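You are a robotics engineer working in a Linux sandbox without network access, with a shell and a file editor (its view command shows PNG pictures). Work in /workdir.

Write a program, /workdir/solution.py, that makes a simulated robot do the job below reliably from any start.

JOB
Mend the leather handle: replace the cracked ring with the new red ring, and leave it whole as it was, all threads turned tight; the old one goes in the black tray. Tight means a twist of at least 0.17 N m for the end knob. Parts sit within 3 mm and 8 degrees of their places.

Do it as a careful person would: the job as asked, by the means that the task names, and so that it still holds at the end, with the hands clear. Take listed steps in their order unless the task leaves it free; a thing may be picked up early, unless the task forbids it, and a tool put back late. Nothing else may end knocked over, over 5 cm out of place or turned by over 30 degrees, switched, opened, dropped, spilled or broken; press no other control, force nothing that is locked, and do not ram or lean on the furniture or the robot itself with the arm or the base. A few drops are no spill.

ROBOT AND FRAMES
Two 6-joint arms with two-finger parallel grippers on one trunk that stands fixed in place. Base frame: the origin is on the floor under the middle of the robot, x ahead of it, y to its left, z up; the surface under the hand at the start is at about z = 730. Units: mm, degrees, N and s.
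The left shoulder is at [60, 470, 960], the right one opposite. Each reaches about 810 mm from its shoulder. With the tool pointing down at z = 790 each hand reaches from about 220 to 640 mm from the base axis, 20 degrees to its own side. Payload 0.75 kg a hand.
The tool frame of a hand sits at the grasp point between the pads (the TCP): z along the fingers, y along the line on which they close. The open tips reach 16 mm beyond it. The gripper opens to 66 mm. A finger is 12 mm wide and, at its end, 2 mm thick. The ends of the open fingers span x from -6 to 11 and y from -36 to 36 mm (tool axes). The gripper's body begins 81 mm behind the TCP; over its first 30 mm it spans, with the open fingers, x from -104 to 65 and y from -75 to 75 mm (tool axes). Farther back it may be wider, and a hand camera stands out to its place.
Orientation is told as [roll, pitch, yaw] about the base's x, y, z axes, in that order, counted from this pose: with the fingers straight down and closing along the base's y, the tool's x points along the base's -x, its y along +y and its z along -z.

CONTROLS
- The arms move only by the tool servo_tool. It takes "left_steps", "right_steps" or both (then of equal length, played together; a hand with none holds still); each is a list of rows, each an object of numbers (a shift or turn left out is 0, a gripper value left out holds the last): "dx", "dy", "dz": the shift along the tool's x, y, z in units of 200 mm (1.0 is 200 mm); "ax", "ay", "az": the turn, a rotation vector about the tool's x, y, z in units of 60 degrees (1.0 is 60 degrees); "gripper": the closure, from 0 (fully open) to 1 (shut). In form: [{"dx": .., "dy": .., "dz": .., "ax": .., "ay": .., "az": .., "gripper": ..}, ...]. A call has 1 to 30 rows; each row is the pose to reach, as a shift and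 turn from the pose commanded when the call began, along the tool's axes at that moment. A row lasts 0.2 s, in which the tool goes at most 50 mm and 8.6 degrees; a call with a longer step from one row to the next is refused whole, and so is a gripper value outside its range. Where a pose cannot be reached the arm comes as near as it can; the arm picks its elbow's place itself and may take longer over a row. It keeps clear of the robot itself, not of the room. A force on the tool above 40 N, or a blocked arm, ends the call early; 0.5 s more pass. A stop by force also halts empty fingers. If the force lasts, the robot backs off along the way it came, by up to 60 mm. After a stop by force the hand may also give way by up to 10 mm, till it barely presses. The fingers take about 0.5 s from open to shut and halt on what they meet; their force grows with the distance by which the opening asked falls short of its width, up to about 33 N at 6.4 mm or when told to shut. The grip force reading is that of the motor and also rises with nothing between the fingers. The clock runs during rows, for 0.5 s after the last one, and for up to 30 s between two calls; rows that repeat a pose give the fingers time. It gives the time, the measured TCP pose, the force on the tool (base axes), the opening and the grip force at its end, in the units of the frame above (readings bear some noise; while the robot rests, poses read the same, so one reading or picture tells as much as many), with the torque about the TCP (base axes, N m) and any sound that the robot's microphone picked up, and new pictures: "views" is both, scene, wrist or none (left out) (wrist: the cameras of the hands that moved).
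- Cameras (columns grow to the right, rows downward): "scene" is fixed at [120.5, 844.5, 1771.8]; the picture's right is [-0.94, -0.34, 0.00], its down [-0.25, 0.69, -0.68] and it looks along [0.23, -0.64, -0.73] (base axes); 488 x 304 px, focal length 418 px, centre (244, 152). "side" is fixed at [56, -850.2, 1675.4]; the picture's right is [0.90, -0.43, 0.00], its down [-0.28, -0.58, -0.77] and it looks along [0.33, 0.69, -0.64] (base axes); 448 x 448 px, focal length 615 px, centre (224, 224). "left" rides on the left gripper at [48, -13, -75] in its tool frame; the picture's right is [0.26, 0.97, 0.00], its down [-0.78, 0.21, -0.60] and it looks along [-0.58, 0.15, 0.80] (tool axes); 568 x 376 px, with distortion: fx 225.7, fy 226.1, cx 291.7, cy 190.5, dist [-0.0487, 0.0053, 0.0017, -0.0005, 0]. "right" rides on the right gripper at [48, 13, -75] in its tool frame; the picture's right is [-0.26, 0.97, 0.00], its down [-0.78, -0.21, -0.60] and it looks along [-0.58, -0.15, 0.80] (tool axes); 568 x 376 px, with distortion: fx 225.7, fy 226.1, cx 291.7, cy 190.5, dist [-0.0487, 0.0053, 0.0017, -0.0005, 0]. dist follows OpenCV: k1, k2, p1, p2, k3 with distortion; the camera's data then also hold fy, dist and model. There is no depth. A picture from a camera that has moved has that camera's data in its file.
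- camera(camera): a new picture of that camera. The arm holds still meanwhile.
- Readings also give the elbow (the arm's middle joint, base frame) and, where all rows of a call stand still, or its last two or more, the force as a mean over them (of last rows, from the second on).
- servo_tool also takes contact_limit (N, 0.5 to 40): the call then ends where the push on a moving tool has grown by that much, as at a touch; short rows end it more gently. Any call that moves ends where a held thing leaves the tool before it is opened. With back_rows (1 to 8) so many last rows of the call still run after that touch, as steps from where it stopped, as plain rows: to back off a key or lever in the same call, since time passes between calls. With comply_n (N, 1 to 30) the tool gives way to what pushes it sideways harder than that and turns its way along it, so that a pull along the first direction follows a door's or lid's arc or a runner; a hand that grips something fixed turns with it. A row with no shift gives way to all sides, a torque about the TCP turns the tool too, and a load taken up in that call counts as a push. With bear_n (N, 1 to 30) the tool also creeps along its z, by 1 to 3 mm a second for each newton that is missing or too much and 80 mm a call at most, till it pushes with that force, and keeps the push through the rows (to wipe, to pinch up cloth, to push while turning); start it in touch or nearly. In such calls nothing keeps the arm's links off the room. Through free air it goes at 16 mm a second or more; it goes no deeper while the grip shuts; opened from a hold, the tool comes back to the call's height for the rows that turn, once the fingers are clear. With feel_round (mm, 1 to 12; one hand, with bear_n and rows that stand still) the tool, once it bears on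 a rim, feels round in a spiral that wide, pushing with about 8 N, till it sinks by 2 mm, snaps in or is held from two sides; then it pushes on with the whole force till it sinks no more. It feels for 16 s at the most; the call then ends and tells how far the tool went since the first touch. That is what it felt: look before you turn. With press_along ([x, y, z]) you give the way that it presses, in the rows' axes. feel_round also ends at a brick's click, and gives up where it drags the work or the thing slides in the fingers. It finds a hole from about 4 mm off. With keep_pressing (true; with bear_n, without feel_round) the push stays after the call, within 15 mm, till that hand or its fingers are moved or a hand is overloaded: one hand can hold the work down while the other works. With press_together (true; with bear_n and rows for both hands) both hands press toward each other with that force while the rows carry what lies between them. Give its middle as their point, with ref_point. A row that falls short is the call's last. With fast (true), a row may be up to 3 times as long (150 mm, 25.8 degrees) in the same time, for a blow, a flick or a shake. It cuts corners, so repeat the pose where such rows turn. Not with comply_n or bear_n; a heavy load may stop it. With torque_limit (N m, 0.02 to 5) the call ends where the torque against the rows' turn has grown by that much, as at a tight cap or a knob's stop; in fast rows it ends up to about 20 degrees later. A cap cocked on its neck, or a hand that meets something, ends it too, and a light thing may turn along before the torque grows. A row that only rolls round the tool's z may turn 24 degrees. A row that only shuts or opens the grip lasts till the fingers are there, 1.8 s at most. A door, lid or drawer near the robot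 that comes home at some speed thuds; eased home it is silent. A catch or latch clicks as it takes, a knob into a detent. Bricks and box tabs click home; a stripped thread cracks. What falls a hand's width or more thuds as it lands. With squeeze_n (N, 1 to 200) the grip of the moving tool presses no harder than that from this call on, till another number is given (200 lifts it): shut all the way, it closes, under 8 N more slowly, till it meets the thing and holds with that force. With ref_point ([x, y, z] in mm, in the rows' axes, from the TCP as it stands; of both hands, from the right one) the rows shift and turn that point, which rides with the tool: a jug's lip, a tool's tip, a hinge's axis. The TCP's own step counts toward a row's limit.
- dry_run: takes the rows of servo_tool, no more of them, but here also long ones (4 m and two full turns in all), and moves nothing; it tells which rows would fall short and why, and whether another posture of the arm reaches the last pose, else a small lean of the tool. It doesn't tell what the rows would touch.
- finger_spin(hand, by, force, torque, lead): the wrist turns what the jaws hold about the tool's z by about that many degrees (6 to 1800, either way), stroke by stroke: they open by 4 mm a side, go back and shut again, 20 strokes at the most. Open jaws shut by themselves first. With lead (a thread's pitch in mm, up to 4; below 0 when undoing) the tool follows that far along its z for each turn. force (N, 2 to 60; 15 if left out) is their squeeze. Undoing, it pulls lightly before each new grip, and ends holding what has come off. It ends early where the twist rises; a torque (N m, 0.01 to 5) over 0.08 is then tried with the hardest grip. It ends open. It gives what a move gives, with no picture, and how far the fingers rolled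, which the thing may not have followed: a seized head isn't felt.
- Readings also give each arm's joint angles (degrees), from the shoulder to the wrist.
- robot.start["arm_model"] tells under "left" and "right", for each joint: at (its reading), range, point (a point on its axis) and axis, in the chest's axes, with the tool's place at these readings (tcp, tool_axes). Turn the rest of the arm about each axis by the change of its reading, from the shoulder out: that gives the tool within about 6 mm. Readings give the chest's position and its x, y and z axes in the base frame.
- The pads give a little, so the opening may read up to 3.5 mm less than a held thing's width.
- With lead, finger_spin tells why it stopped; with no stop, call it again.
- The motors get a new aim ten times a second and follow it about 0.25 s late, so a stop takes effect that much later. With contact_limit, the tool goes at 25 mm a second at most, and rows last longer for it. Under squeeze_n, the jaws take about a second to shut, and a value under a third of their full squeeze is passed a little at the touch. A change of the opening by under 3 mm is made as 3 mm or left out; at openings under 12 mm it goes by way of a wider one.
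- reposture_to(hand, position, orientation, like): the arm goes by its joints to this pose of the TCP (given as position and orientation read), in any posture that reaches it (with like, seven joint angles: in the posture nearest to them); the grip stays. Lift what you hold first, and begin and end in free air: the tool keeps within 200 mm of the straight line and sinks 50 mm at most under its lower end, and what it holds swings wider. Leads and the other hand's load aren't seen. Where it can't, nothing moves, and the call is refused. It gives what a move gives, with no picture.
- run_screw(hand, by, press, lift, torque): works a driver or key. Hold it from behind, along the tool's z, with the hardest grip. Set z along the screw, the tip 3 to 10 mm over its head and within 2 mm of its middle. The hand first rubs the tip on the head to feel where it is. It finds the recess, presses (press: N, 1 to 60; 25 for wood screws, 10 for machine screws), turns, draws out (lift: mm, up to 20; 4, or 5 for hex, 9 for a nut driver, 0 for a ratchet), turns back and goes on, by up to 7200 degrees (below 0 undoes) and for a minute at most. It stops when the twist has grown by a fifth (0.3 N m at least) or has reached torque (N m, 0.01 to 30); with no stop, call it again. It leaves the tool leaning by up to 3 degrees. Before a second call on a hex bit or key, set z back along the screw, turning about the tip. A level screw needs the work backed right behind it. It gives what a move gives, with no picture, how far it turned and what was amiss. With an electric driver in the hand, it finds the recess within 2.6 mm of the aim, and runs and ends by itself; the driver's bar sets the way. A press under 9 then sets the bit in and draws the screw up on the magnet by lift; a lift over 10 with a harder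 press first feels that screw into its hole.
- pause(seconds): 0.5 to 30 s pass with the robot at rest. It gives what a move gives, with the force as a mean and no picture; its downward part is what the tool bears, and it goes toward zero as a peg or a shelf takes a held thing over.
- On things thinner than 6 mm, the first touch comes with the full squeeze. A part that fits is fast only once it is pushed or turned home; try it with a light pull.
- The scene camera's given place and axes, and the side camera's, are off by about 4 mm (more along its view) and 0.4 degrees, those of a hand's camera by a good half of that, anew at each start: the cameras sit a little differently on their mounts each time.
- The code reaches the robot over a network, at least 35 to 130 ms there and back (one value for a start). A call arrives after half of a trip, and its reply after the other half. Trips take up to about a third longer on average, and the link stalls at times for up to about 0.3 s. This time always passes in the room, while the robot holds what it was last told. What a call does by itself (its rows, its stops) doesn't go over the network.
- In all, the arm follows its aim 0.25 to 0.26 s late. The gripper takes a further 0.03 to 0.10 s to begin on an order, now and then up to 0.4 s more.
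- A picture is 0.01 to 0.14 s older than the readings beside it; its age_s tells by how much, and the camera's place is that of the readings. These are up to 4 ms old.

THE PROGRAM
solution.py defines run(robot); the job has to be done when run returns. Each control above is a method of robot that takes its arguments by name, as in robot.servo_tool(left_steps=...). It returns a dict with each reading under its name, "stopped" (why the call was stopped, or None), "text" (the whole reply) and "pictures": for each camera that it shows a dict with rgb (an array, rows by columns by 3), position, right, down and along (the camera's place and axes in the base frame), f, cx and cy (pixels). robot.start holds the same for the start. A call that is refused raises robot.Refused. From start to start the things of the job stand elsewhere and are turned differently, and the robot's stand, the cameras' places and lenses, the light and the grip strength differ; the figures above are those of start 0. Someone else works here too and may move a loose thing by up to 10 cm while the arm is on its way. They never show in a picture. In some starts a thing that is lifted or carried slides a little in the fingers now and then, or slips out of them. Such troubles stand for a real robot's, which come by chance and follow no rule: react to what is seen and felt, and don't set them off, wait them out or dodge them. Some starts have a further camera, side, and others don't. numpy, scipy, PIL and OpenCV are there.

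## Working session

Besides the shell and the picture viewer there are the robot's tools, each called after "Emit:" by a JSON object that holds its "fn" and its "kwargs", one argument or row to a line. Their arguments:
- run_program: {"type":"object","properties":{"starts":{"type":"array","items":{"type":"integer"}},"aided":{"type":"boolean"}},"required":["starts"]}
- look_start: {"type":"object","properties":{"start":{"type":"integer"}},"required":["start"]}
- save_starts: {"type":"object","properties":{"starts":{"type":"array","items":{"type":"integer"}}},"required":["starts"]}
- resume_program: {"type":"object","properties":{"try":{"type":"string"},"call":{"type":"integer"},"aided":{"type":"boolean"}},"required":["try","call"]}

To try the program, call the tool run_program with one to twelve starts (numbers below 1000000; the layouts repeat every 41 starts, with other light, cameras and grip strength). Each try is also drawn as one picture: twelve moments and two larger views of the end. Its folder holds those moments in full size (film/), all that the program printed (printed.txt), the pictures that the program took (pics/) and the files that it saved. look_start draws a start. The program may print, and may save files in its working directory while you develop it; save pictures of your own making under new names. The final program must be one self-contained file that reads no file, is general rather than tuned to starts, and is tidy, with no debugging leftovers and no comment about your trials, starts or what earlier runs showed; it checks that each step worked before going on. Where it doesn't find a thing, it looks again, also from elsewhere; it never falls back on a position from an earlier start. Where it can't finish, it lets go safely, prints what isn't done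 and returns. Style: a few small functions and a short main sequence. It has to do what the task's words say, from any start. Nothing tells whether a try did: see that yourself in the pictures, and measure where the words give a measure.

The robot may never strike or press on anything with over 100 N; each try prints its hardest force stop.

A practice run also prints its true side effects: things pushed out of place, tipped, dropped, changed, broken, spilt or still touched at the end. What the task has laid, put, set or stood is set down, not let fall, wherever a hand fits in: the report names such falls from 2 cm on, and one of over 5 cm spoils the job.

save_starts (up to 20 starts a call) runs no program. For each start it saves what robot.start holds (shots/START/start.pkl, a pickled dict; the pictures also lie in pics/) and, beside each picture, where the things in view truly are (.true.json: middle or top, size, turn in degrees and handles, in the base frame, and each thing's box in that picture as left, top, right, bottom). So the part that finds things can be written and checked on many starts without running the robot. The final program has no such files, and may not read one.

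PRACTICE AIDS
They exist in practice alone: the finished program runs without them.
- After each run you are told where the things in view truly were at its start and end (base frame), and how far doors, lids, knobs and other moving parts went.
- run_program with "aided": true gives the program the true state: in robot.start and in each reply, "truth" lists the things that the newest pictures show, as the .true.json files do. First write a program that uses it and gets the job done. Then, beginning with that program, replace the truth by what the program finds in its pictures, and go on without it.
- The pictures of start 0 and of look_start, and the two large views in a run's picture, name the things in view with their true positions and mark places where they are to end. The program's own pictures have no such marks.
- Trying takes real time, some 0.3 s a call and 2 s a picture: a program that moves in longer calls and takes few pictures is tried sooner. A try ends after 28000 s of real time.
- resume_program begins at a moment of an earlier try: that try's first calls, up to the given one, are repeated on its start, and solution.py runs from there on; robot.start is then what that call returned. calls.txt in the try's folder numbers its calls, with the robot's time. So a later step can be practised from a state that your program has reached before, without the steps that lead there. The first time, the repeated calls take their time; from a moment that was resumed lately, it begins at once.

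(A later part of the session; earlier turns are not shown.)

```bash
cd /workdir && wc -l p1.py p2.py p3.py dev.py && cat p1.py
```

```text
  261 p1.py
  307 p2.py
  660 p3.py
   32 dev.py
 1260 total
"""Mend the stacked leather handle: swap the cracked ring for the red one and close it up again."""
from contextlib import suppress

import cv2
import numpy as np
from numpy.linalg import inv, norm
from scipy.ndimage import gaussian_filter1d
from scipy.optimize import least_squares


class Trouble(Exception):
    """A step could not be done."""


# ---------------------------------------------------------------- geometry (mm, degrees)

AHEAD, LEFT, UP = np.eye(3)
TABLE = 730.0
CRUISE = TABLE + 222


def turn(vector):
    return cv2.Rodrigues(np.radians(vector))[0]


def angles(matrix):
    return np.degrees(cv2.Rodrigues(np.array(matrix[:3, :3]))[0].ravel())


def frame(place=(0, 0, 0), axes=np.eye(3)):
    pose = np.eye(4)
    pose[:3, :3], pose[:3, 3] = axes, place
    return pose


def posed(place, yaw=0.0, lean=0.0):
    """A pose that faces along yaw, with its top leaning back."""
    return frame(place, turn(yaw * UP) @ turn(-lean * LEFT))


def raised(pose, height):
    return frame(height * UP) @ pose


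def aloft(pose):
    return raised(pose, max(0, CRUISE - pose[2, 3]))


def apply(pose, points):
    return np.asarray(points) @ pose[:3, :3].T + pose[:3, 3]


def heading(vector):
    return np.degrees(np.arctan2(vector[1], vector[0]))


def tilt(pose):
    return np.degrees(np.arccos(np.clip(pose[2, 2], -1, 1)))


def wrap(angle):
    return (angle + 180) % 360 - 180


def squared(axes):
    left, _, right = np.linalg.svd(np.transpose(axes))
    return left @ right


def steps(a, b, shift, swing):
    """How many steps of at most that shift and swing lie between two poses."""
    return max(norm((b - a)[:3, 3]) / shift, norm(angles(b @ inv(a))) / swing)


def between(a, b, share):
    return frame(a[:3, 3] + share * (b - a)[:3, 3], turn(share * angles(b @ inv(a))) @ a[:3, :3])


def ease(count):
    return (1 - np.cos(np.linspace(0, np.pi, int(1.5 * count) + 3)[1:])) / 2


# ---------------------------------------------------------------- arms

JOINTS = [0, 1, 3, 4, 5, 6]
TIPS = frame((3.8, 0, 16), np.diag([-1.0, 1, -1]))  # hand frame in the tool frame: between the tips, z up the fingers
FRICTION = np.array([0.22, 0.72, 0.42, 0.13, 0.03, 0.2])  # how far a moving joint trails its command
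RUN_UP = np.array([0.45, 0.3, 0.4, -0.8, -0.7, 0.6])  # joint travel that takes up the backlash


class Arm:
    """One arm. Its poses are those of the hand frame, corrected by the calibrated joint offsets."""

    def __init__(self, robot, side):
        self.robot, self.side, self.load = robot, side, None
        model, shot = robot.start["arm_model"][side], robot.start["pictures"][side]
        chest = frame(robot.start["chest position"], squared(robot.start["chest axes"]))
        self.home = np.array(model["at"])[JOINTS]
        self.points = apply(chest, model["point"])[JOINTS]
        self.axes = [axis / norm(axis) for axis in (model["axis"] @ chest[:3, :3].T)[JOINTS]]
        self.hand = chest @ frame(model["tcp"], squared(model["tool_axes"])) @ TIPS
        self.offset, self.origin = np.zeros(6), np.eye(4)
        self.read(robot.start)
        self.aim = posed(self.pose[:3, 3] + 4 * UP)
        self.sag = self.joints - self.inverse(self.aim, self.joints)
        self.mount = inv(self.pose) @ frame(shot["position"], squared([shot["right"], shot["down"], shot["along"]]))

    def shift(self, vector):
        """Correct where the whole arm is taken to stand."""
        self.points = self.points + vector
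        self.origin, self.hand, self.aim = frame(vector) @ np.array([self.origin, self.hand, self.aim])

    def chain(self, joints):
        pose, points, axes = np.eye(4), [], []
        for point, axis, angle in zip(self.points, self.axes, joints - self.home):
            spin = turn(axis * angle)
            pose = pose @ frame(point - spin @ point, spin)
            points.append(apply(pose, point))
            axes.append(pose[:3, :3] @ axis)
        return pose @ self.hand, np.array(points), np.array(axes)

    def forward(self, joints):
        return self.chain(joints)[0]

    def inverse(self, goal, joints):
        for _ in range(25):
            pose, points, axes = self.chain(joints)
            miss = np.r_[(goal - pose)[:3, 3], 3 * angles(goal @ inv(pose))]
            if np.abs(miss).max() < 0.01:
                return joints
            slope = np.c_[np.radians(np.cross(axes, pose[:3, 3] - points)), 3 * axes]
            step = np.linalg.solve(slope @ slope.T + 1e-3 * np.eye(6), slope @ miss)
            joints = joints + step * min(1, 20 / np.abs(step).max())
        raise Trouble(f"the {self.side} arm cannot reach {goal[:3, 3].round()}")

    def bearing(self, place):
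        return heading(place - self.points[1])

    def reaches(self, pose):
        """Whether the pose keeps elbow and wrist well away from straight and from their stops."""
        bearing = self.bearing(pose[:3, 3])
        if not 200 < norm(apply(pose, (3.8, 0, 216)) - self.points[1]) < 582:
            return False
        try:
            joints = self.inverse(pose, np.array([-bearing, 30, 90, 0, 60, wrap(heading(pose[:3, 0]) - bearing)]))
        except Trouble:
            return False
        return joints[1] < 65 and abs(joints[3]) < 75 and 16 < joints[4] < 118 and abs(joints[5]) < 160

    def read(self, reply):
        self.reply, self.stopped = reply, reply.get("stopped")
        self.width, self.push = reply[self.side + "_width"], reply[self.side + "_contact_force"][2]
        roll, pitch, yaw = reply[self.side + "_orientation"]
        tool = posed(reply[self.side + "_position"], yaw, -pitch) @ frame(axes=turn(roll * AHEAD) @ TIPS[:3, :3])
        self.joints = self.inverse(self.origin @ tool @ TIPS, np.array(reply[self.side + "_joint angles"])[JOINTS])

    @property
    def pose(self):
        return self.forward(self.joints + self.offset)

    @property
    def yaw(self):
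        return heading(self.pose[:3, 0])

    @property
    def twist(self):
        """The torque about the vertical, reckoned from the wrist alone, which has the least friction."""
        return self.reply[self.side + "_ft_torque"] @ self.forward(self.joints)[:3, 2] / self.pose[2, 2]

    def send(self, aims, width=None, **options):
        """Command the poses row by row, until they are through or a call is stopped."""
        rows, swing = [], 25 if options.get("fast") else 8.4
        for a, b in zip([self.aim] + aims, aims):
            rows += [between(a, b, share) for share in np.linspace(0, 1, int(steps(a, b, 48, swing)) + 2)[1:]]
        for first in range(0, len(rows), 30):
            call, back = [], TIPS @ inv(self.aim)
            for aim in rows[first:first + 30]:
                step = back @ aim @ inv(TIPS)
                values = [*step[:3, 3] / 200, *angles(step) / 60] + ([] if width is None else [1 - width / 66])
                call.append(dict(zip(("dx", "dy", "dz", "ax", "ay", "az", "gripper"), np.round(values, 7).tolist())))
            self.read(self.robot.servo_tool(**{self.side + "_steps": call}, **options))
            self.aim = self.forward(self.joints) if self.stopped else aim
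            if "out of reach" in self.reply["text"]:
                self.aim = self.forward(self.joints - self.sag)
                raise Trouble(f"the {self.side} arm fell short of its goal")
            if self.load and self.width < 17:
                self.load = None
                raise Trouble("a part slipped out of the fingers")
            if self.stopped:
                return

    def play(self, path, free=True, **options):
        """Follow joint angles, leading each joint by its friction. In free air, learn how the joints sag."""
        start, way, aims = self.pose, 0, []
        for last, joints in zip([self.joints + self.offset] + path, path):
            way = np.clip(0.6 * way + (joints - last) / 0.05, -1, 1)
            command = joints - self.offset - self.sag + FRICTION * way
            aims.append(self.forward(command))
        self.send(aims, **options)
        if free and not self.stopped:
            lag = self.joints - command
            sag = np.where(np.abs(way) == 1, lag + FRICTION * way, np.clip(self.sag, lag - FRICTION, lag + FRICTION))
            self.sag += (sag - self.sag) * min(0.9, 0.45 + steps(start, self.pose, 200, 90))

    def route(self, goals, pace, swing=8.0):
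        """Joint angles along straight lines through the goals, turning the way that the wrist allows."""
        marks, path = [], [self.joints + self.offset]
        for pose in [self.pose] + goals:
            bearing = self.bearing(pose[:3, 3])
            marks.append(np.r_[pose[:3, 3], bearing + wrap(heading(pose[:3, 0]) - bearing), np.degrees(np.arcsin(pose[2, 0]))])
        for a, b in zip(marks, marks[1:]):
            for share in ease(max(norm((b - a)[:3]) / pace, norm((b - a)[3:]) / swing)):
                *place, yaw, lean = a + share * (b - a)
                with suppress(Trouble):  # a stretch beyond reach is cut short
                    path.append(self.inverse(posed(place, yaw, lean), path[-1]))
        return path[1:-1] + [self.inverse(posed(place, yaw, lean), path[-1])]

    def move(self, goal, pace=40.0, swing=8.0, **options):
        self.play(self.route([goal], pace, swing), fast=swing > 8, **options)

    def settle(self, goal, tolerance=1.5, via=(), **options):
        """Come to rest at the goal, always from the same side of each joint's backlash."""
        *path, target = self.route([*via, goal], 44 if via else 25)
        path = [joints - RUN_UP * min(1, 2 / (len(path) - i)) for i, joints in enumerate(path)]
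        for _ in range(6):
            self.play(path + [target - RUN_UP * share for share in (1, 0.55, 0.2, 0)], **options)
            if self.stopped:
                raise Trouble(f"the {self.side} hand met something")
            if norm((self.pose - goal)[:3, 3] * (1, 1, 0.7)) < tolerance or self.push > 12:
                return
            path, tolerance = [target - RUN_UP], tolerance * 1.1

    def travel(self, goal, tolerance=4.0, **options):
        """Go to the goal; if it is not close by, pass over the top of the handle."""
        start, via = self.pose, []
        if norm((goal - start)[:2, 3]) > 30 or norm(angles(goal @ inv(start))) > 20:
            via = [aloft(pose) for pose in (start, goal) if pose[2, 3] < CRUISE - 8]
        self.settle(goal, tolerance, via, **options)

    def press(self, depth):
        """Sink gently by up to that depth; tell whether something stopped the hand."""
        goal = raised(self.pose, -depth)
        for _ in range(4):
            before = self.pose[2, 3]
            self.move(goal, 2.5, free=False, contact_limit=6)
            if not self.stopped or before - self.pose[2, 3] < 1:
                break
        return self.pose[2, 3] > goal[2, 3] + 2

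    def feel(self, radius):
        """Bear down lightly and feel round for a hole."""
        down = (TIPS @ inv(self.forward(self.joints)) @ self.forward(self.route([raised(self.pose, -20)], 20)[-1] - self.offset) @ inv(TIPS))[:3, 3]
        self.send([self.aim] * 2, bear_n=5, feel_round=radius, press_along=(down / norm(down)).tolist())

    def grip(self, width):
        """Take any strain off the arm and set the opening."""
        self.load = None
        self.send([self.forward(self.joints - self.sag)] * 2, width)

    def look(self):
        return View(self, self.robot.camera(camera=self.side)["pictures"][self.side])
```

```bash
cd /workdir && cat p2.py
```

```text
# ---------------------------------------------------------------- shapes
# A shape is a cloud of points that stands for its convex hull. A model lists (shape, shapes that may hide it).

def lathe(profile, centre=(0, 0), count=36):
    a = np.arange(count) * 2 * np.pi / count
    return np.vstack([np.c_[centre[0] + r * np.cos(a), centre[1] + r * np.sin(a), [z] * count] for r, z in profile])


def box(xs, ys, zs):
    return np.array([[x, y, z] for x in xs for y in ys for z in zs], float)


def disc(radius, height, bevel, centre=(0, 0), count=36):
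    return lathe([(radius - bevel, 0), (radius, bevel), (radius, height - bevel), (radius - bevel, height)], centre, count)


def fingers(width, low, high, bulge=0.0):
    return [np.vstack([box((-5.3 - 0.205 * z, 4.5 + 0.346 * z), side * (width / 2 + np.array([0.092 * z, 2.1 + 0.414 * z + bulge])), [z])
                       for z in (low, high)]) for side in (-1, 1)]


ROD_TOP, ROD_SHOULDER = 191.0, 175.0
DOME = lathe([(11.8, 1), (11.8, 11)] + [(10.9 * np.cos(a), 11 + 11 * np.sin(a)) for a in np.linspace(0.1, 1.5, 8)])
EYE = lathe([(6.55 + 2 * np.cos(a), 4 + 2 * np.sin(a)) for a in np.linspace(-1.5, 1.5, 7)], (23.9, 0))
EYEHOLE = lathe([(4.6, 4)], (23.9, 0))
NECK = box((9, 18), (-4, 4), (2, 6))
STEM = lathe([(15, 40), (15, 170), (12.5, 181)])
SCREW = box((-24, 24), (40, 54), (20, 36))
CROWN = np.vstack([DOME[DOME[:, 2] > 11] + 180 * UP, lathe([(11.3, 172.3), (11.3, 190)])])
HANDLE = [CROWN, NECK + 172 * UP, EYE + 172 * UP, STEM]
HEAD = 2 * [(CROWN, HANDLE[1:3]), (EYE + 172 * UP, HANDLE[:2])] + [(EYEHOLE + 172 * UP, HANDLE[:2])]
FOOT = [(box((-64.5, 64.5), (-49.5, 49.5), [15.2]), HANDLE + [SCREW])]
TRAY = [(np.vstack([disc(10, 14, 1.2, corner, 12) for corner in box((-50, 50), (-40, 40), [0])]), [])]


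# ---------------------------------------------------------------- sight

CELL = 2.0
GRID = np.stack(np.meshgrid(np.arange(180, 800, CELL), np.arange(-520, 820, CELL), [TABLE], indexing="ij"), -1)[:, :, 0]


class View:
    """A picture of a hand camera."""

    def __init__(self, arm, shot):
        self.arm, self.joints, self.width = arm, arm.joints, arm.width
        self.lens = np.array([[shot["f"], 0, shot["cx"]], [0, shot["fy"], shot["cy"]], [0, 0, 1]])
        self.rgb = cv2.GaussianBlur(cv2.undistort(np.float32(shot["rgb"]), self.lens, np.array(shot["dist"])), (0, 0), 0.6)
        tone = cv2.GaussianBlur(np.log(self.rgb + 40), (0, 0), 0.7)
        slope = (cv2.Sobel(tone, -1, 1, 0) + 1j * cv2.Sobel(tone, -1, 0, 1)) / 8
        self.grain = (slope ** 2).sum(2) / ((np.abs(slope) ** 2).sum(2) + 0.03 ** 2)
        self.hide_fingers()

    def hide_fingers(self):
        """Ignore the picture's border and what the fingers cover."""
        shapes = fingers(self.width, 0, 40) + fingers(self.width, 35, 70, 12)
        self.blind = np.pad(self.mask(shapes, self.hand)[4:-4, 4:-4], 4, constant_values=True)

    @property
    def hand(self):
        return self.arm.forward(self.joints + self.arm.offset)

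    @property
    def camera(self):
        return self.hand @ self.arm.mount

    def project(self, points, pose=np.eye(4)):
        rays = apply(inv(self.camera) @ pose, points) @ self.lens.T
        return np.clip(rays[..., :2] / np.maximum(rays[..., 2:], 1), -2000, 2000)

    def mask(self, shapes, pose):
        mask = np.zeros(self.rgb.shape[:2], np.uint8)
        for shape in shapes:
            cv2.fillConvexPoly(mask, cv2.convexHull(np.int32(self.project(shape, pose).round())), 1)
        return cv2.dilate(mask, np.ones((5, 5))) > 0

    def sample(self, image, pixels):
        return cv2.remap(np.float32(image), np.float32(pixels), None, cv2.INTER_LINEAR, borderMode=cv2.BORDER_REPLICATE)

    def tones(self, points):
        """Log colours at a grid of points, NaN where they are not seen."""
        pixels = self.project(points)
        return np.where(self.sample(self.blind, pixels)[..., None] > 0, np.nan, np.log(self.sample(self.rgb, pixels) + 8))

    def chart(self, points=GRID + 9 * UP):
        """Log colours relative to the bare table; by default of the whole table, as from above."""
        around = self.hand[:3, 3] * (1, 1, 0) + lathe([(r, TABLE) for r in range(30, 200, 10)])
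        return self.tones(points) - np.nanpercentile(self.tones(around[None])[0], 75, axis=0)

    def tint(self, points):
        return np.median(np.nan_to_num(self.chart(points[None])[0]), axis=0)

    def outline(self, model, pose):
        """Points of the model that lie on its outline, and the outline's normals in the picture."""
        points, normals = [np.zeros((1, 3))], [np.zeros((1, 2))]
        for shape, covers in model:
            pixels = self.project(shape, pose)
            a = cv2.convexHull(np.float32(pixels), returnPoints=False)[:, 0]
            b = np.roll(a, -1)
            sides = pixels[b] - pixels[a]
            run = np.r_[0, np.cumsum(norm(sides, axis=1))]
            if run[-1] < 2:
                continue
            share, side = np.modf(np.interp(np.arange(0, run[-1] - 1, 2.0), run, np.arange(len(run))))
            side, share = side.astype(int), share[:, None]
            spots = shape[a[side]] * (1 - share) + shape[b[side]] * share
            free = self.sample(self.mask(covers, pose), self.project(spots[None], pose))[0] == 0
            points.append(spots[free])
            normals.append((sides[side] / np.diff(run)[side, None] @ [[0, -1], [1, 0]])[free])
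        return np.vstack(points), np.vstack(normals)

    def match(self, model, pose, span=0):
        """Slide the model's outline by up to span pixels; give how well it fits (up to 1) and the pose moved there."""
        points, normals = self.outline(model, pose)
        pixels, size = np.int32(self.project(points, pose).round()), 2 * span + 1
        grain, clear = np.pad(self.grain * ~self.blind, span), np.pad(~self.blind, span)
        total, count = np.zeros((2, size, size))
        for (u, v), (nu, nv) in zip(pixels, normals):
            if 0 <= u < self.blind.shape[1] and 0 <= v < self.blind.shape[0]:
                total += (grain[v:v + size, u:u + size] * complex(nu, -nv) ** 2).real
                count += clear[v:v + size, u:u + size]
        _, score, _, best = cv2.minMaxLoc(total / np.maximum(count, 0.6 * len(points) + 1))
        middle, camera = apply(pose, model[0][0].mean(0)), self.camera
        ray = camera[:3, :3] @ inv(self.lens) @ [*(self.project(middle) + best - span), 1]
        return score, frame(camera[:3, 3] + ray * (middle[2] - camera[2, 3]) / ray[2] - middle) @ pose

    def encloses(self, model, pose):
        """How well the weakest quarter of the model's outline is borne out by the picture."""
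        points, normals = self.outline(model, pose)
        pixels, ways = self.project(points[None], pose), normals @ (1, 1j)
        grain = self.sample(self.grain.real * ~self.blind, pixels) + 1j * self.sample(self.grain.imag * ~self.blind, pixels)
        support = (grain[0] * ways.conj() ** 2).real
        quarters = (ways * np.exp(0.25j * np.pi * np.arange(8))[:, None]).real > 0.7
        return min(quarters @ support / (quarters.sum(1) + 1))

    def edges(self, model, pose, reach):
        """Outline points, their weighted normals and the strongest edge within reach pixels of each."""
        points, normals = self.outline(model, pose)
        spots, offsets = self.project(points, pose), np.arange(-reach - 2, reach + 2.01, 0.5)
        lines, along = spots[:, None] + normals[:, None] * offsets[:, None], normals[:, None] @ [[0, 1], [-1, 0]]
        profile = sum(self.sample(self.rgb, lines + k * along) for k in (-1, 0, 1))
        contrast = norm(gaussian_filter1d(profile, 1.5, axis=1, order=1), axis=2)
        best = np.argmax(contrast[:, 3:-3], 1) + 3
        low, peak, high = (contrast[np.arange(len(best)), best + k] for k in (-1, 0, 1))
        shift = offsets[best] + 0.5 * np.clip(0.5 * (low - high) / np.minimum(low - 2 * peak + high, -1e-9), -1, 1)
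        usable = (self.sample(self.blind, spots[None])[0] == 0) & (peak >= np.maximum(low, high))
        weight = usable * np.clip(peak / (np.percentile(peak, 60) + 1e-6), 0, 1)
        return points, normals * weight[:, None], spots + normals * shift[:, None]

    def fit(self, model, pose, about, spread, reaches=(3, 2, 1.5), start=None):
        """Refine a pose on the edges. spread: how far it may plausibly shift and turn in the frame `about`."""
        def moved(x):
            return about @ frame(x[:3], turn(x[3:])) @ inv(about) @ pose

        def misfit(x):
            return np.r_[((self.project(points, moved(x)) - found) * normals).sum(1), 0.6 * x / spread]

        first = inv(about) @ (pose if start is None else start) @ inv(pose) @ about
        x = np.r_[first[:3, 3], angles(first)]
        for reach in reaches:
            points, normals, found = self.edges(model, moved(x), reach)
            for _ in range(3):
                miss = misfit(x)
                slope = np.array([misfit(x + 0.01 * e) - miss for e in np.eye(6)]) / 0.01
                trust = np.r_[1 / (1 + (4 * miss[:-6] / reach) ** 2), np.ones(6)]
                x = x - np.linalg.solve(slope * trust @ slope.T, slope * trust @ miss)
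        return moved(x)

    def track(self, models, pose, about, spread, span):
        """Fit a rigid thing whose pieces are first sought one by one; give the score of the worst piece and the pose."""
        def moved(x):
            return about @ frame(x[:3], turn(x[3:])) @ inv(about) @ pose

        marks = np.array([model[0][0].mean(0) for model in models])
        pixels = [self.project(mark, self.match(model, pose, span)[1]) for mark, model in zip(marks, models)]
        x = least_squares(lambda x: np.r_[(self.project(marks, moved(x)) - pixels).ravel(), 2 * x / spread], np.zeros(6)).x
        found = self.fit(sum(models, []), pose, about, spread, (5, 4, 3, 2, 1.5), moved(x))
        return min(self.match(model, found)[0] for model in models), found

    def best(self, model, poses, span):
        return top(self.match(model, pose, span) for pose in poses)


def top(scored):
    return max(scored, key=lambda found: found[0])


def relief(chart, inner, outer):
    """A chart's mean over a small square, less that over a large one."""
    sizes = [(int(2 * radius / CELL) | 1,) * 2 for radius in (inner, outer)]
    small, large = (cv2.blur(np.nan_to_num(chart), size) / np.maximum(cv2.blur(np.float32(np.isfinite(chart)), size), 0.5) for size in sizes)
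    return small - large


def oddity(chart):
    return np.abs(chart.mean(2)) + norm(np.diff(chart), axis=2)


def peaks(field, inner, outer, least):
    """Places where a field stands out from its surroundings by at least that much, the strongest first."""
    contrast, found = relief(field, inner, outer), []
    while contrast.max() > least and len(found) < 16:
        place = GRID[np.unravel_index(contrast.argmax(), contrast.shape)]
        found.append((contrast.max(), place))
        contrast[norm(GRID - place, axis=2) < outer] = 0
    return found


def calibrate_mount(view):
    """Find where the camera sits on the hand from the fingertips in its picture."""
    hand, roots = view.hand, fingers(view.width, 35, 70, 12)
    view.blind[:] = False
    tips = [[(tip, roots)] for tip in fingers(view.width, 0, 40)]
    score, seen = view.track(tips, hand, hand, np.array([6, 6, 6, 0.01, 0.01, 0.01]), 22)
    if score > 0.5:
        view.arm.mount = inv(seen) @ view.camera
    return score > 0.5


def calibrate_joints(arm, sights, vice):
    """Find the joint offsets under which the sights show one upright handle; give the vice's pose and how many agree."""
    def placed(x):
        return vice @ posed((x[6], x[7], 0), x[8])

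    def bearings(pose):
        marks = apply(pose, np.vstack([box((-50, 50), (-40, 40), [15])] + 3 * [190 * UP]))
        return np.ravel(np.c_[100 * marks, [7500] * len(marks)] / norm(marks, axis=1)[:, None])

    def misses(x):
        arm.offset = x[:6]
        return np.array([bearings(inv(view.camera) @ placed(x)) - bearings(seen) for view, seen in sights])

    x, trust = np.zeros(9), 1
    for _ in range(4):
        x = least_squares(lambda x: np.r_[x / (0.7, 0.7, 0.7, 2.5, 2.5, 2.5, 50, 50, 15), np.ravel(trust * misses(x))], x).x
        worst = np.abs(misses(x)).max(1, keepdims=True)
        trust = (1 + (worst / 1.6) ** 4) ** -0.5
    return placed(x), np.sum(worst < 3)


def sight_handle(view, pose):
    """How well the picture shows the whole handle near that pose of the vice, and the vice's pose in it."""
    for span in (25, 10):
        score, pose = view.track([FOOT, HEAD], pose, raised(pose, 190), np.array([16, 16, 16, 6, 6, 6]), span)
    brass = [view.tint(apply(pose, spots)) @ (0.5, 0.5, -1) for spots in (lathe([(7, 191)]), lathe([(6.5, 176)], (23.9, 0)))]
    return score * (min(brass) > 0.15), pose


def sight_tray(view, place):
    """How well the picture shows a tray near that place, and the tray's pose."""
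    _, pose = view.best(TRAY, [posed(place, yaw) for yaw in range(0, 180, 5)], 40)
    for span in (4, 4):
        score, pose = view.track([TRAY], pose, pose, np.array([12, 12, 5, 0.001, 0.001, 6]), span)
    return score, pose


class Part:
    """A piece of the handle. Its frame sits in the middle of its underside; the pads take it at the height `hold`."""

    def __init__(self, name, seat, hue, radius=12.5, height=14.0, bevel=1.2, hold=7.0):
        self.name, self.seat, self.hue, self.radius, self.height, self.hold = name, seat, hue, radius, height, hold
        self.pose = self.held = None  # where it lies loose, and how it sits in the hand
        self.body = DOME if name == "knob" else disc(radius, height, bevel)
        self.model = [(self.body, [NECK] if name == "lug" else [])]
        if name != "knob":
            self.model += 2 * [(lathe([(3.5, height)]), [])]
        if name == "lug":
            self.model += [(EYE, [self.body, NECK]), (EYEHOLE, [])]
        if name == "ferrule":
            self.model += [(lathe([(radius - bevel, height)]), [])]

    def middle(self, pose):
        return apply(pose, self.height / 2 * UP)

    def resting(self, place, yaw=0.0, lean=0.0):
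        """Its pose with its middle over the place and its lowest point at that height."""
        pose = posed(0, yaw, lean)
        return frame(place - np.r_[self.middle(pose)[:2], apply(pose, self.body)[:, 2].min()]) @ pose

    def shows(self, view, pose):
        """Whether outline and colour in the picture agree with the part at that pose."""
        hue = -np.diff(view.tint(self.middle(pose) + lathe([(7, 2)])))
        leeway = 0.55 if self.name == "ferrule" else 0.2 + 0.45 * norm(self.hue)  # the ferrule mirrors its surroundings
        note(self.name, 'shows', round(view.match(self.model, pose)[0], 2), round(view.encloses(self.model, pose), 2), np.round(hue.tolist(), 2).tolist(), pose[:3, 3], int(tilt(pose)))  # DEV
        return view.match(self.model, pose)[0] > 0.35 and norm(hue - self.hue) < leeway

    def grip(self, pose, yaw, lean):
        """The hand's pose that takes the part at that pose."""
        return posed(apply(pose, self.hold * UP), yaw, lean) @ frame(-3 * UP)

    def grips(self, pose, bearing, lean):
        """All ways to take the part, the handiest first."""
        if tilt(pose) > 20:
            way = heading(pose[:3, 2])
            return [self.grip(pose, way + 90 - 90 * side, -side * lean) for lean in (30, 15, 0, -15, -30) for side in (1, -1)]
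        yaws = bearing + np.array(sorted(range(-120, 121, 10), key=abs))
        if self.name == "lug":
            yaws = [yaw for turned in (0, 180) for yaw in yaws if abs(wrap(yaw + turned - heading(pose[:3, 0]))) < 27]
        return [self.grip(pose, yaw, lean) for lean in (lean, 12, 22, 0, 35, -22) for yaw in yaws]

    def carried(self, place, yaw):
        """The hand's pose that holds the part as upright as it can, resting at the place."""
        hand = posed(0, yaw, np.clip(np.degrees(np.arctan2(self.held[0, 2], self.held[2, 2])), -30, 35))
        pose = hand @ self.held
        return frame(place - np.r_[pose[:2, 3], apply(pose, self.body)[:, 2].min()]) @ hand
```

```bash
cd /workdir && sed -n 1,420p p3.py
```

```text
# ---------------------------------------------------------------- the bench: what lies where

OPEN, SHUT = 42, 12
THREAD = 6.0  # length of the knob's thread, which has a pitch of 1 mm
SLACK = 60  # undone by this many degrees, the knob leaves the lug free
TIGHT = 0.17  # N m
STRETCH = 25  # the lean of a hand that has far to reach
TURNS = np.array([0, 30, -30, 60, -60, 90, -90])
POSTS = {side: [posed((x, middle + y, TABLE + 380), 0, lean) for x, y, lean in ((260, out, 10), (260, -out, 10), (290, 0, -12))]
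         for side, middle, out in (("left", 335, 145), ("right", -280, -150))}  # for overlooking the table; hands rest at the first
HAND = np.array([[(-11, -31, -2), (12, 31, 18)], [(-19, -46, 18), (25, 46, 50)],
                 [(-28, -78, 50), (38, 78, 80)], [(-88, -88, 75), (120, 88, 400)]])  # boxes, with a margin


def clearance(pose, obstacles):
    local = apply(inv(pose), obstacles)[:, None]
    return np.maximum(HAND[:, 0] - local, local - HAND[:, 1]).max(2).min()


def inside(pose, place, length, width):
    return pose is not None and np.all(np.abs(apply(inv(pose), place)[:2]) < (length / 2, width / 2))


class Bench:
    def __init__(self, robot):
        self.left, self.right = Arm(robot, "left"), Arm(robot, "right")
        brass, cream = (0.26, 0.85), (0.04, 0.08)
        self.knob = Part("knob", 180, brass, 11.8, 22)
        self.lug = Part("lug", 172, brass, 11.3, 8, 0.6, hold=5)
        self.stack = [self.lug, Part("ferrule", 162, (0.03, 0.06), 13.3, 10, 1.9, hold=5), Part("brown ring", 148, (0.3, 0.12)),
                      Part("upper cream ring", 134, cream), Part("green ring", 120, (-0.2, 0.12)), Part("lower cream ring", 106, cream)]
        self.cracked = Part("cracked ring", 92, (0.25, 0.03), hold=9.5)
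        self.red = Part("red ring", 92, (0.87, -0.05), hold=9.5)
        self.parts = [self.knob, *self.stack, self.cracked, self.red]
        self.overviews, self.vice, self.spares, self.bin = [], None, None, None
        self.lean = self.swing = self.facing = 0  # how the left hand works on the handle
        self.eye = self.undone = self.tries = 0  # the lug's proper yaw, the knob's turn, failed tries of this step
        self.blanks = []  # places where the part in question could not be picked up
        self.idle = []  # twists read while the knob ran freely

    def use(self, arm):
        """Send the other arm out of the way."""
        other = self.right if arm is self.left else self.left
        if steps(other.pose, POSTS[other.side][0], 50, 15) > 1:
            other.travel(POSTS[other.side][0], 12)
        return arm

    def rod(self, height):
        return self.vice[:3, 3] + height * UP

    def overlook(self, arm, post):
        self.use(arm).travel(frame(TURNS[self.tries] * LEFT) @ post, 12, width=None if arm.load else 66)
        return arm.look()

    def survey(self):
        """Look the table over, calibrate both arms on the handle, and find the trays and the red ring."""
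        self.overviews = []
        for arm in (self.left, self.right):
            arm.offset = np.zeros(6)
            arm.shift(-arm.origin[:3, 3])
            views = [self.overlook(arm, post) for post in POSTS[arm.side]]
            if not any([calibrate_mount(view) for view in views]):
                raise Trouble(f"the {arm.side} camera does not show the fingertips")
            for view in views:
                view.hide_fingers()
            self.overviews += views
            if arm is self.left:
                self.find_vice()
                self.calibrate(arm, [(30, 245, 0), (10, 218, 50), (0, 218, 0), (10, 218, -50), (55, 215, 0), (55, 165, 0)])
                self.eye = self.sight_lug()
            else:
                self.calibrate(arm, [(150, 280, 0), (110, 245, 0), (130, 215, 0)])
        if self.eye is None:
            raise Trouble("the lug is not seen")
        self.plan_strokes()
        reds = [found for view in self.overviews[:3] for found in peaks(view.chart() @ (1, -1, 0), 10, 30, 0.15)]
        reds = [(strength, place) for strength, place in reds if 100 < norm(place - self.rod(0)) < 500]
        if reds:
            self.red.pose = frame(top(reds)[1] + 4 * UP)
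            score, tray = top(sight_tray(view, self.red.pose[:3, 3] - 4 * UP) for view in self.overviews[:3])
            self.spares = tray if score > 0.4 else None
        self.bin = self.sight_bin(self.overviews[:2:-1])
        note('survey', self.vice[:3, 3], heading(self.vice[:3, 0]), [p if p is None else (p[:3, 3], int(heading(p[:3, 0]))) for p in (self.red.pose, self.spares, self.bin)], self.lean, self.swing)  # DEV

    def face_handle(self, arm, back, height, turned=0):
        """Look at the handle from that far short of it, leaning no more than the reach needs."""
        yaw, turned = arm.bearing(self.rod(0)), turned + TURNS[self.tries] / 4
        for extra in range(0, 300, 30):
            place = apply(posed(self.rod(height), yaw), -(back + extra) * AHEAD)
            for pose in (posed(place, yaw + turned, lean) for lean in range(back // 60 * 12, 31, 6)):
                if arm.reaches(pose) and arm.reaches(aloft(pose)):
                    arm.travel(pose, width=66)
                    return arm.look()
        raise Trouble("the handle is out of reach")

    def find_vice(self):
        greens = [place for view in self.overviews for _, place in peaks(view.chart() @ (-1, 1, 0), 45, 100, 0.07)]
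        for place in sorted(greens, key=lambda place: norm(place[:2] - (400, 150)))[:5]:
            self.vice = frame(place)
            view = self.face_handle(self.left, 40, 290)
            _, pose = view.best(FOOT, [posed(place, yaw) for yaw in range(0, 180, 4)], 45)
            score, pose = top(sight_handle(view, pose @ posed(0, yaw)) for yaw in (0, 180))
            note('vice', place, round(score, 2), pose[:3, 3])  # DEV
            if score > 0.45:
                self.vice, _ = calibrate_joints(self.left, [(view, inv(view.camera) @ pose)], posed(place, heading(pose[:3, 0])))
                return
        raise Trouble("the handle in its vice was not found")

    def calibrate(self, arm, stands):
        sights, agreeing = [], 0
        for stand in stands:
            view = self.face_handle(arm, *stand)
            score, pose = sight_handle(view, view.match(FOOT, self.vice, 40)[1])
            note('sight', arm.side, round(score, 2), apply(pose, 190 * UP) - self.rod(190), angles(pose @ inv(self.vice)))  # DEV
            if score > 0.4:
                sights.append((view, inv(view.camera) @ pose))
                vice, agreeing = calibrate_joints(arm, sights, self.vice)
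                if arm is self.left:
                    self.vice = vice
                arm.shift((self.vice - vice)[:3, 3])
        note('offsets', arm.offset, agreeing, [(apply(v.camera @ s, 190 * UP) - self.rod(190)).round(1).tolist() for v, s in sights])  # DEV
        if agreeing < 0.6 * len(stands):
            raise Trouble("the handle is not seen clearly")

    def plan_strokes(self):
        """Choose the least lean at which the left hand can work on the handle, and its swing to either side."""
        self.facing = self.left.bearing(self.rod(0))
        for self.lean, self.swing in ((0, 110), (8, 90), (14, 70), (20, 62), (25, 50), (30, 42), (34, 32)):
            places = [(self.rod(222), self.swing), (apply(posed(self.rod(222), self.facing), 22 * AHEAD), 0)]
            if all(self.left.reaches(posed(place, self.facing + side * yaw, self.lean)) for place, yaw in places for side in (-1, 1)):
                return
        raise Trouble("the handle is out of reach")

    def sight_lug(self):
        """Which way the eye of the lug on the rod points; None if the lug is not seen there."""
        view = self.face_handle(self.use(self.left), 10, 222)
        model, place = (HEAD, self.rod(0)) if self.knob.pose is None else (self.lug.model, self.rod(self.lug.seat))
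        _, pose = view.best(model, [posed(place, yaw) for yaw in range(0, 360, 4)], 10)
        score, pose = view.track([model], pose, pose, np.array([3, 3, 0.2, 0.001, 0.001, 5]), 2)
        note('lug yaw', round(score, 2), round(wrap(heading(pose[:3, 0]) - heading(self.vice[:3, 0])), 1), pose[:3, 3] - place)  # DEV
        if min(score, view.match(model[-2:], pose)[0]) < 0.45:
            return None
        self.follow(pose[:3, 3])
        return heading(pose[:3, 0])

    def follow(self, place):
        """The vice creeps as it is worked on: move it most of the way to where its rod was seen."""
        self.vice = frame((place - self.rod(0)) * (0.6, 0.6, 0)) @ self.vice

    def sight_bin(self, views):
        """The black tray's pose, if these pictures show it."""
        for view in views:
            if view.arm.load:
                view.blind |= view.mask([view.arm.load.body * 1.3], view.hand @ view.arm.load.held)
            darks = [place for _, place in peaks(-view.chart().mean(2), 40, 100, 0.25) if place[0] > 240]
            for place in ([] if self.bin is None else [self.bin[:3, 3]]) + darks[:4]:
                score, pose = sight_tray(view, place)
                note('bin', round(score, 2), pose[:3, 3], round(view.tint(apply(pose, lathe([(32, 4)]))).mean(), 2))  # DEV
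                if score > 0.65 and view.tint(apply(pose, lathe([(32, 4)]))).mean() < -0.25 and norm(pose[:3, 3] - self.rod(0)) > 110:
                    return pose
        return None

    def floor(self, place):
        """The height of whatever a part at that place lies on."""
        trays = any(inside(tray, place, 115, 95) for tray in (self.spares, self.bin))
        return TABLE + (15.6 if inside(self.vice, place, 130, 100) else 4 if trays else 0)

    def obstacles(self, part):
        """Points on everything that the hand has to keep clear of while it deals with the part."""
        plate, x, y = box(np.linspace(-1, 1, 13), np.linspace(-1, 1, 11), [1]), *self.vice[:2, 3]
        points = [apply(self.vice, shape) for shape in (
            plate * (65, 50, 16), plate[::3] * (25, 25, 46), plate[::3] * (24, 14, 36) + 40 * LEFT,
            lathe([(14, z) for z in range(50, 201, 15)], count=8), EYE[::24] + 172 * UP)]
        points += [apply(tray, plate[np.abs(plate[:, :2]).max(1) == 1] * (58, 48, 14)) for tray in (self.spares, self.bin) if tray is not None]
        points += [apply(other.pose, shape[::7]) for other in self.parts if other is not part and other.pose is not None for shape, _ in other.model]
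        points += [box([max(x + 140, 548) + 0.35 * z], y + np.arange(-330, 291, 20), [TABLE + z]) for z in range(10, 270, 40)]  # room for the leaflet
        return np.vstack(points + [box([195], range(-500, 800, 25), [TABLE + 103])])  # the robot's own stand

    def best_grip(self, arm, part, pose, least=-14):
        """The clearest grip in reach on the part at that pose, or None."""
        obstacles = self.obstacles(part)
        grips = part.grips(pose, arm.bearing(pose[:3, 3]), self.lean * (arm is self.left))
        for room, grip in sorted(((min(clearance(grip, obstacles), 0), grip) for grip in grips), key=lambda found: -found[0]):
            if room >= least and arm.reaches(grip) and arm.reaches(aloft(grip)):
                return grip
        return None

    def sight_part(self, arm, part, guess, fallen, span=30):
        """Look at a loose part from close by; its pose, or None if it is not there."""
        view = arm.look()
        score, pose = view.match(part.model, guess, span)
        if fallen or score < 0.35 or norm((pose - guess)[:3, 3]) > 12:
            found = []
            for height in {self.floor(place) for place in part.middle(guess) + lathe([(12, 0)], count=8)}:
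                place = np.r_[part.middle(guess)[:2], height]
                flat = [part.resting(place, yaw) for yaw in range(0, 360, 8 if part is self.lug else 360)]
                tipped = [part.resting(place, yaw, 90) for yaw in range(0, 360, 12)]
                for poses, odds in ((flat, 0.1 if part.name in ("ferrule", "lug") else 0.02), (tipped, 0)):
                    score, pose = view.best(part.model, poses, span)
                    found.append((score + odds, pose))
            pose = top(found)[1]
            fallen = True
        free, level = (view.fit(part.model, pose, frame(part.middle(pose)), np.array([6, 6, doubt, 0.3, 0.3, 10])) for doubt in (6, 0.01))
        pose = level if arm is self.left and abs((free - level)[2, 3]) < 8 else free
        return pose if part.shows(view, pose) and (not fallen or view.encloses(part.model, pose) > 0.1) else None

    def approach(self, arm, part, guess, fallen=False):
        """Hover over where the part should lie, with that arm if it can, and note its pose. Give the arm, or None."""
        for arm in (arm, self.right if arm is self.left else self.left):
            grip = self.best_grip(arm, part, guess)
            if grip is not None:
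                self.use(arm).travel(raised(grip, 45 if fallen else 32), width=OPEN)
                part.pose = self.sight_part(arm, part, guess, fallen, 45)
                return None if part.pose is None else arm
        return None

    def leads(self, part, before):
        """Take an overview again; give the strength and place of each spot that may be the part."""
        self.use(before.arm).travel(before.hand, 1.5, width=66)
        view = before.arm.look()
        view.blind |= view.mask(HANDLE, self.vice)
        chart = view.chart()
        field = chart @ (1, -1, 0) if part is self.red else np.minimum(oddity(chart - before.chart()), oddity(relief(chart, 2, 34)))
        return [(strength, place) for strength, place in peaks(field, 10, 26, 0.03) if norm(place[:2] - view.hand[:2, 3]) < 450]

    def search(self, part):
        """Find a part that has gone astray by what has changed on the table since the survey."""
        def accounted(place, margin):
            given_up = sum(norm((place - blank)[:2]) < margin for blank in self.blanks) > 2
            discarded = self.cracked.pose is not None and inside(self.bin, place, 140, 120)
            return given_up or discarded or any(norm((place - spot)[:2]) < margin for spot in known)

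        part.pose = None
        known = [part.middle(other.pose) for other in self.parts if other.pose is not None]
        known += [] if self.lug.pose is None else [apply(self.lug.pose, EYE.mean(0))]
        for views in (self.overviews[:3], self.overviews[3:]):
            leads, tried = [lead for before in views for lead in self.leads(part, before)], []
            note('leads', part.name, [(round(float(s), 2), p[:2].tolist()) for s, p in sorted(leads, key=lambda found: -found[0]) if not accounted(p, 22)][:6])  # DEV
            for _, place in sorted(leads, key=lambda lead: -lead[0]):
                if len(tried) < 3 + self.tries and not accounted(place, 22) and all(norm(place - spot) > 20 for spot in tried):
                    tried.append(place)
                    if self.approach(self.left, part, frame([*place[:2], self.floor(place)]), fallen=True):
                        if not accounted(part.middle(part.pose), 15):
                            return
                        part.pose = None
        raise Trouble(f"the {part.name} was not found")


# ---------------------------------------------------------------- handling loose parts

def clasp(arm, part, pose):
    """Shut the fingers on a part at that pose; tell whether they have it."""
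    arm.grip(SHUT)
    if arm.width > 2 * part.radius + 1.5:
        arm.grip(SHUT)
    note('clasp', part.name, arm.width, (inv(arm.pose) @ pose)[:3, 3])  # DEV
    if not -5 < arm.width - 2 * part.radius < 2.2:
        return False
    part.pose, part.held, arm.load = None, inv(arm.pose) @ pose, part
    part.held[1, 3] -= part.middle(part.held)[1]
    return True


def inspect(view, part):
    """Measure how the part sits in the fingers; it may have slid or turned there."""
    hand, about = view.hand, view.hand @ frame(part.middle(part.held))
    kept = view.track([part.model], hand @ part.held, about, np.array([4, 2, 0.05, 0.1, 0.1, 10]), 6)
    _, pose = view.best(part.model, [about @ posed(0, 0, lean) @ inv(about) @ hand @ part.held for lean in range(-64, 65, 8)], 18)
    slid = view.track([part.model], pose, about, np.array([6, 2, 5, 0.5, 10, 10]), 3)
    note('inspect', part.name, part.held[:3, 3], *[(round(s, 2), (inv(hand) @ p - part.held)[:3, 3], angles(inv(hand) @ p @ inv(part.held))) for s, p in (kept, slid)])  # DEV
    score, pose = slid if slid[0] > kept[0] + 0.14 else kept
    if score > 0.3:
        part.held = inv(hand) @ pose


def set_down(bench, arm, part, place, yaw):
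    """Lower the held part until it rests at the place, let go, and see where it lies."""
    arm.travel(part.carried(place + 14 * UP, yaw))
    if not arm.press(22) and not arm.press(12):
        raise Trouble(f"the {part.name} met nothing to rest on")
    pose = arm.pose @ part.held
    note('down', part.name, pose[:3, 3] - place, arm.push)  # DEV
    arm.grip(OPEN)
    arm.settle(raised(arm.pose, 32), 4)
    part.pose = bench.sight_part(arm, part, pose, tilt(pose) > 15)
    if part.pose is None:
        raise Trouble(f"the {part.name} is not where it was set down")


def free_spot(bench, arm, part, taker):
    """A bare place near the handle, and a yaw, where the arm can set the part down and the taker can pick it up."""
    obstacles, (x, y, _) = bench.obstacles(part), bench.rod(0)
    places = box(np.arange(max(285, x - 190), x + 135, 10), np.arange(y - 300, y + 560, 15), [TABLE])
    for place in sorted(places, key=lambda place: norm(place - bench.rod(0) - (0, 200 if taker is bench.left else 0, 0))):
        if norm((obstacles - place)[:, :2], axis=1).min() < 44 or bench.floor(place) > TABLE:
            continue
        for yaw in arm.bearing(place) + TURNS:
            pose = part.carried(place, yaw)
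            if clearance(pose, obstacles) > 5 and arm.reaches(pose) and arm.reaches(aloft(pose)):
                standing = posed(place, heading((pose @ part.held)[:3, 0]))
                grip = bench.best_grip(taker, part, standing, 0)
                if grip is not None and (taker is bench.right or rod_yaw(bench, part, inv(grip) @ standing) is not None):
                    return place, yaw
                if part is not bench.lug:
                    break
    raise Trouble(f"there is no room to set the {part.name} down")


def bin_spot(bench, arm, part):
    """Carry the part over the black tray; give the middle of its floor and a yaw for setting the part down, or None."""
    for height in (170, 90):
        if bench.bin is None:
            bench.bin = bench.sight_bin(bench.overlook(arm, post) for post in POSTS[arm.side])
        if bench.bin is None:
            return None
        place, obstacles = bench.bin[:3, 3] + 4 * UP, bench.obstacles(part)
        poses = [part.carried(place, yaw) for yaw in arm.bearing(place) + TURNS]
        pose = max(poses, key=lambda pose: (arm.reaches(pose) and arm.reaches(aloft(pose)), min(clearance(pose, obstacles), 0)))
        arm.travel(pose @ frame((-15, 0, height)))
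        bench.bin = bench.sight_bin([arm.look()])
    return None if bench.bin is None else (bench.bin[:3, 3] + 4 * UP, heading(pose[:3, 0]))


def park(bench, arm, part):
    """Put the held part aside; the cracked ring goes into the black tray, or else within the right hand's reach."""
    taker = bench.right if part is bench.cracked else bench.left
    spot = arm is taker is bench.right and bin_spot(bench, arm, part)
    set_down(bench, arm, part, *(spot or free_spot(bench, arm, part, taker)))


def pick_up(bench, arm, part):
    """Pick a loose part up, with that arm if it can; give the arm that holds it."""
    pose, part.pose = part.pose, None
    helper = pose is not None and bench.approach(arm, part, pose)
    if not helper:
        bench.search(part)
        bench.blanks.append(part.middle(part.pose))
        helper = bench.approach(arm, part, part.pose)
    for _ in range(3):
        grip = bench.best_grip(helper, part, part.pose) if helper and part.pose is not None else None
        if grip is None:
            raise Trouble(f"the {part.name} cannot be taken where it lies")
        grip = raised(grip, 0.04 * tilt(grip) - 0.5 * bench.tries)
        if steps(helper.pose, grip, 2, 25) < 1:
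            break
        if steps(aloft(helper.pose), aloft(grip), 8, 15) > 1:
            helper.travel(raised(grip, 25))
        helper.settle(grip, 1.2)
        part.pose = bench.sight_part(helper, part, part.pose, False, 12)
    pose, part.pose = part.pose, None
    if pose is None or not clasp(helper, part, pose):
        raise Trouble(f"the fingers missed the {part.name}")
    bench.blanks = []
    return helper


def fetch(bench, arm, part):
    """End with the part upright in that arm's hand, setting it down in between as often as that takes."""
    for _ in range(4):
        helper = pick_up(bench, arm, part)
        if helper is arm and (arm is bench.right or rod_yaw(bench, part, part.held) is not None):
            return
        park(bench, helper, part)
    raise Trouble(f"the {part.name} could not be taken upright")


def retrieve(bench, part):
    """Find a lost part and put it aside properly."""
    park(bench, pick_up(bench, bench.right if part is bench.cracked else bench.left, part), part)


# ---------------------------------------------------------------- working on the rod

def rod_yaw(bench, part, held):
    """The hand's yaw for putting a part that is held like this on the rod; None if that grip will not do."""
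    lean = np.degrees(np.arctan2(held[0, 2], held[2, 2]))
    yaw = bench.eye - heading((posed(0, 0, lean) @ held)[:3, 0]) if part is bench.lug else bench.facing
    return yaw if -8 < lean < 37 and bench.left.reaches(posed(bench.rod(210), yaw, lean + 1)) else None


def grip_on_rod(bench, part, height, turned=0.0):
    """Grip the part at that height on the rod; tell whether it is there."""
    arm, pose, yaw = bench.use(bench.left), frame(bench.rod(height)), bench.facing + turned
    if part is bench.lug:
        eye = bench.sight_lug()
        if eye is None:
            return False
        across = wrap(2 * (eye - yaw)) / 2
        pose, yaw = pose @ posed(0, eye), yaw + across - np.clip(across, -22, 22)
    grip = part.grip(pose, yaw, max(bench.lean, STRETCH * (part is bench.cracked)))
    if steps(aloft(arm.pose), aloft(grip), 5, 10) > 1:
        arm.travel(aloft(grip), width=OPEN)
    for _ in range(3 if part is bench.lug else 1):  # the lug is thin, and the ferrule under it is wider
        arm.settle(grip, 1.2, width=OPEN)
        if clasp(arm, part, pose):
            return True
        grip = raised(grip, 1.5 * np.sign(arm.width - 2 * part.radius))
        arm.grip(OPEN)
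    return False


def seek_on_rod(bench, part):
    """Grip the part if it is on the rod. One that has slipped may hang on the rod's shoulder."""
    heights = [part.seat] if part.held is None else [ROD_SHOULDER, part.seat]
    return any(grip_on_rod(bench, part, height) for height in ([knob_height(bench)] if part is bench.knob else heights))


def lift_off(bench, part):
    bench.left.move(aloft(bench.left.pose), 14, free=False)
    park(bench, bench.left, part)


def sight_rod(bench, view, bare):
    """Note where the rod's tip is; bare is the height from which the rod is uncovered."""
    rod = [(lathe([(3, bare), (3, ROD_TOP - 1), (2.2, ROD_TOP)]), [lathe([(3, bare)])])]
    score, start = view.match(rod, bench.vice, 7)
    pose = view.fit(rod, bench.vice, frame(bench.rod(ROD_TOP)), np.array([1, 1, 0.05, 0.3, 0.3, 0.05]), (2, 1.5), start)
    note('rod', round(score, 2), round(view.match(FOOT, bench.vice, 2)[0], 2), apply(pose, ROD_TOP * UP) - bench.rod(ROD_TOP))  # DEV
```

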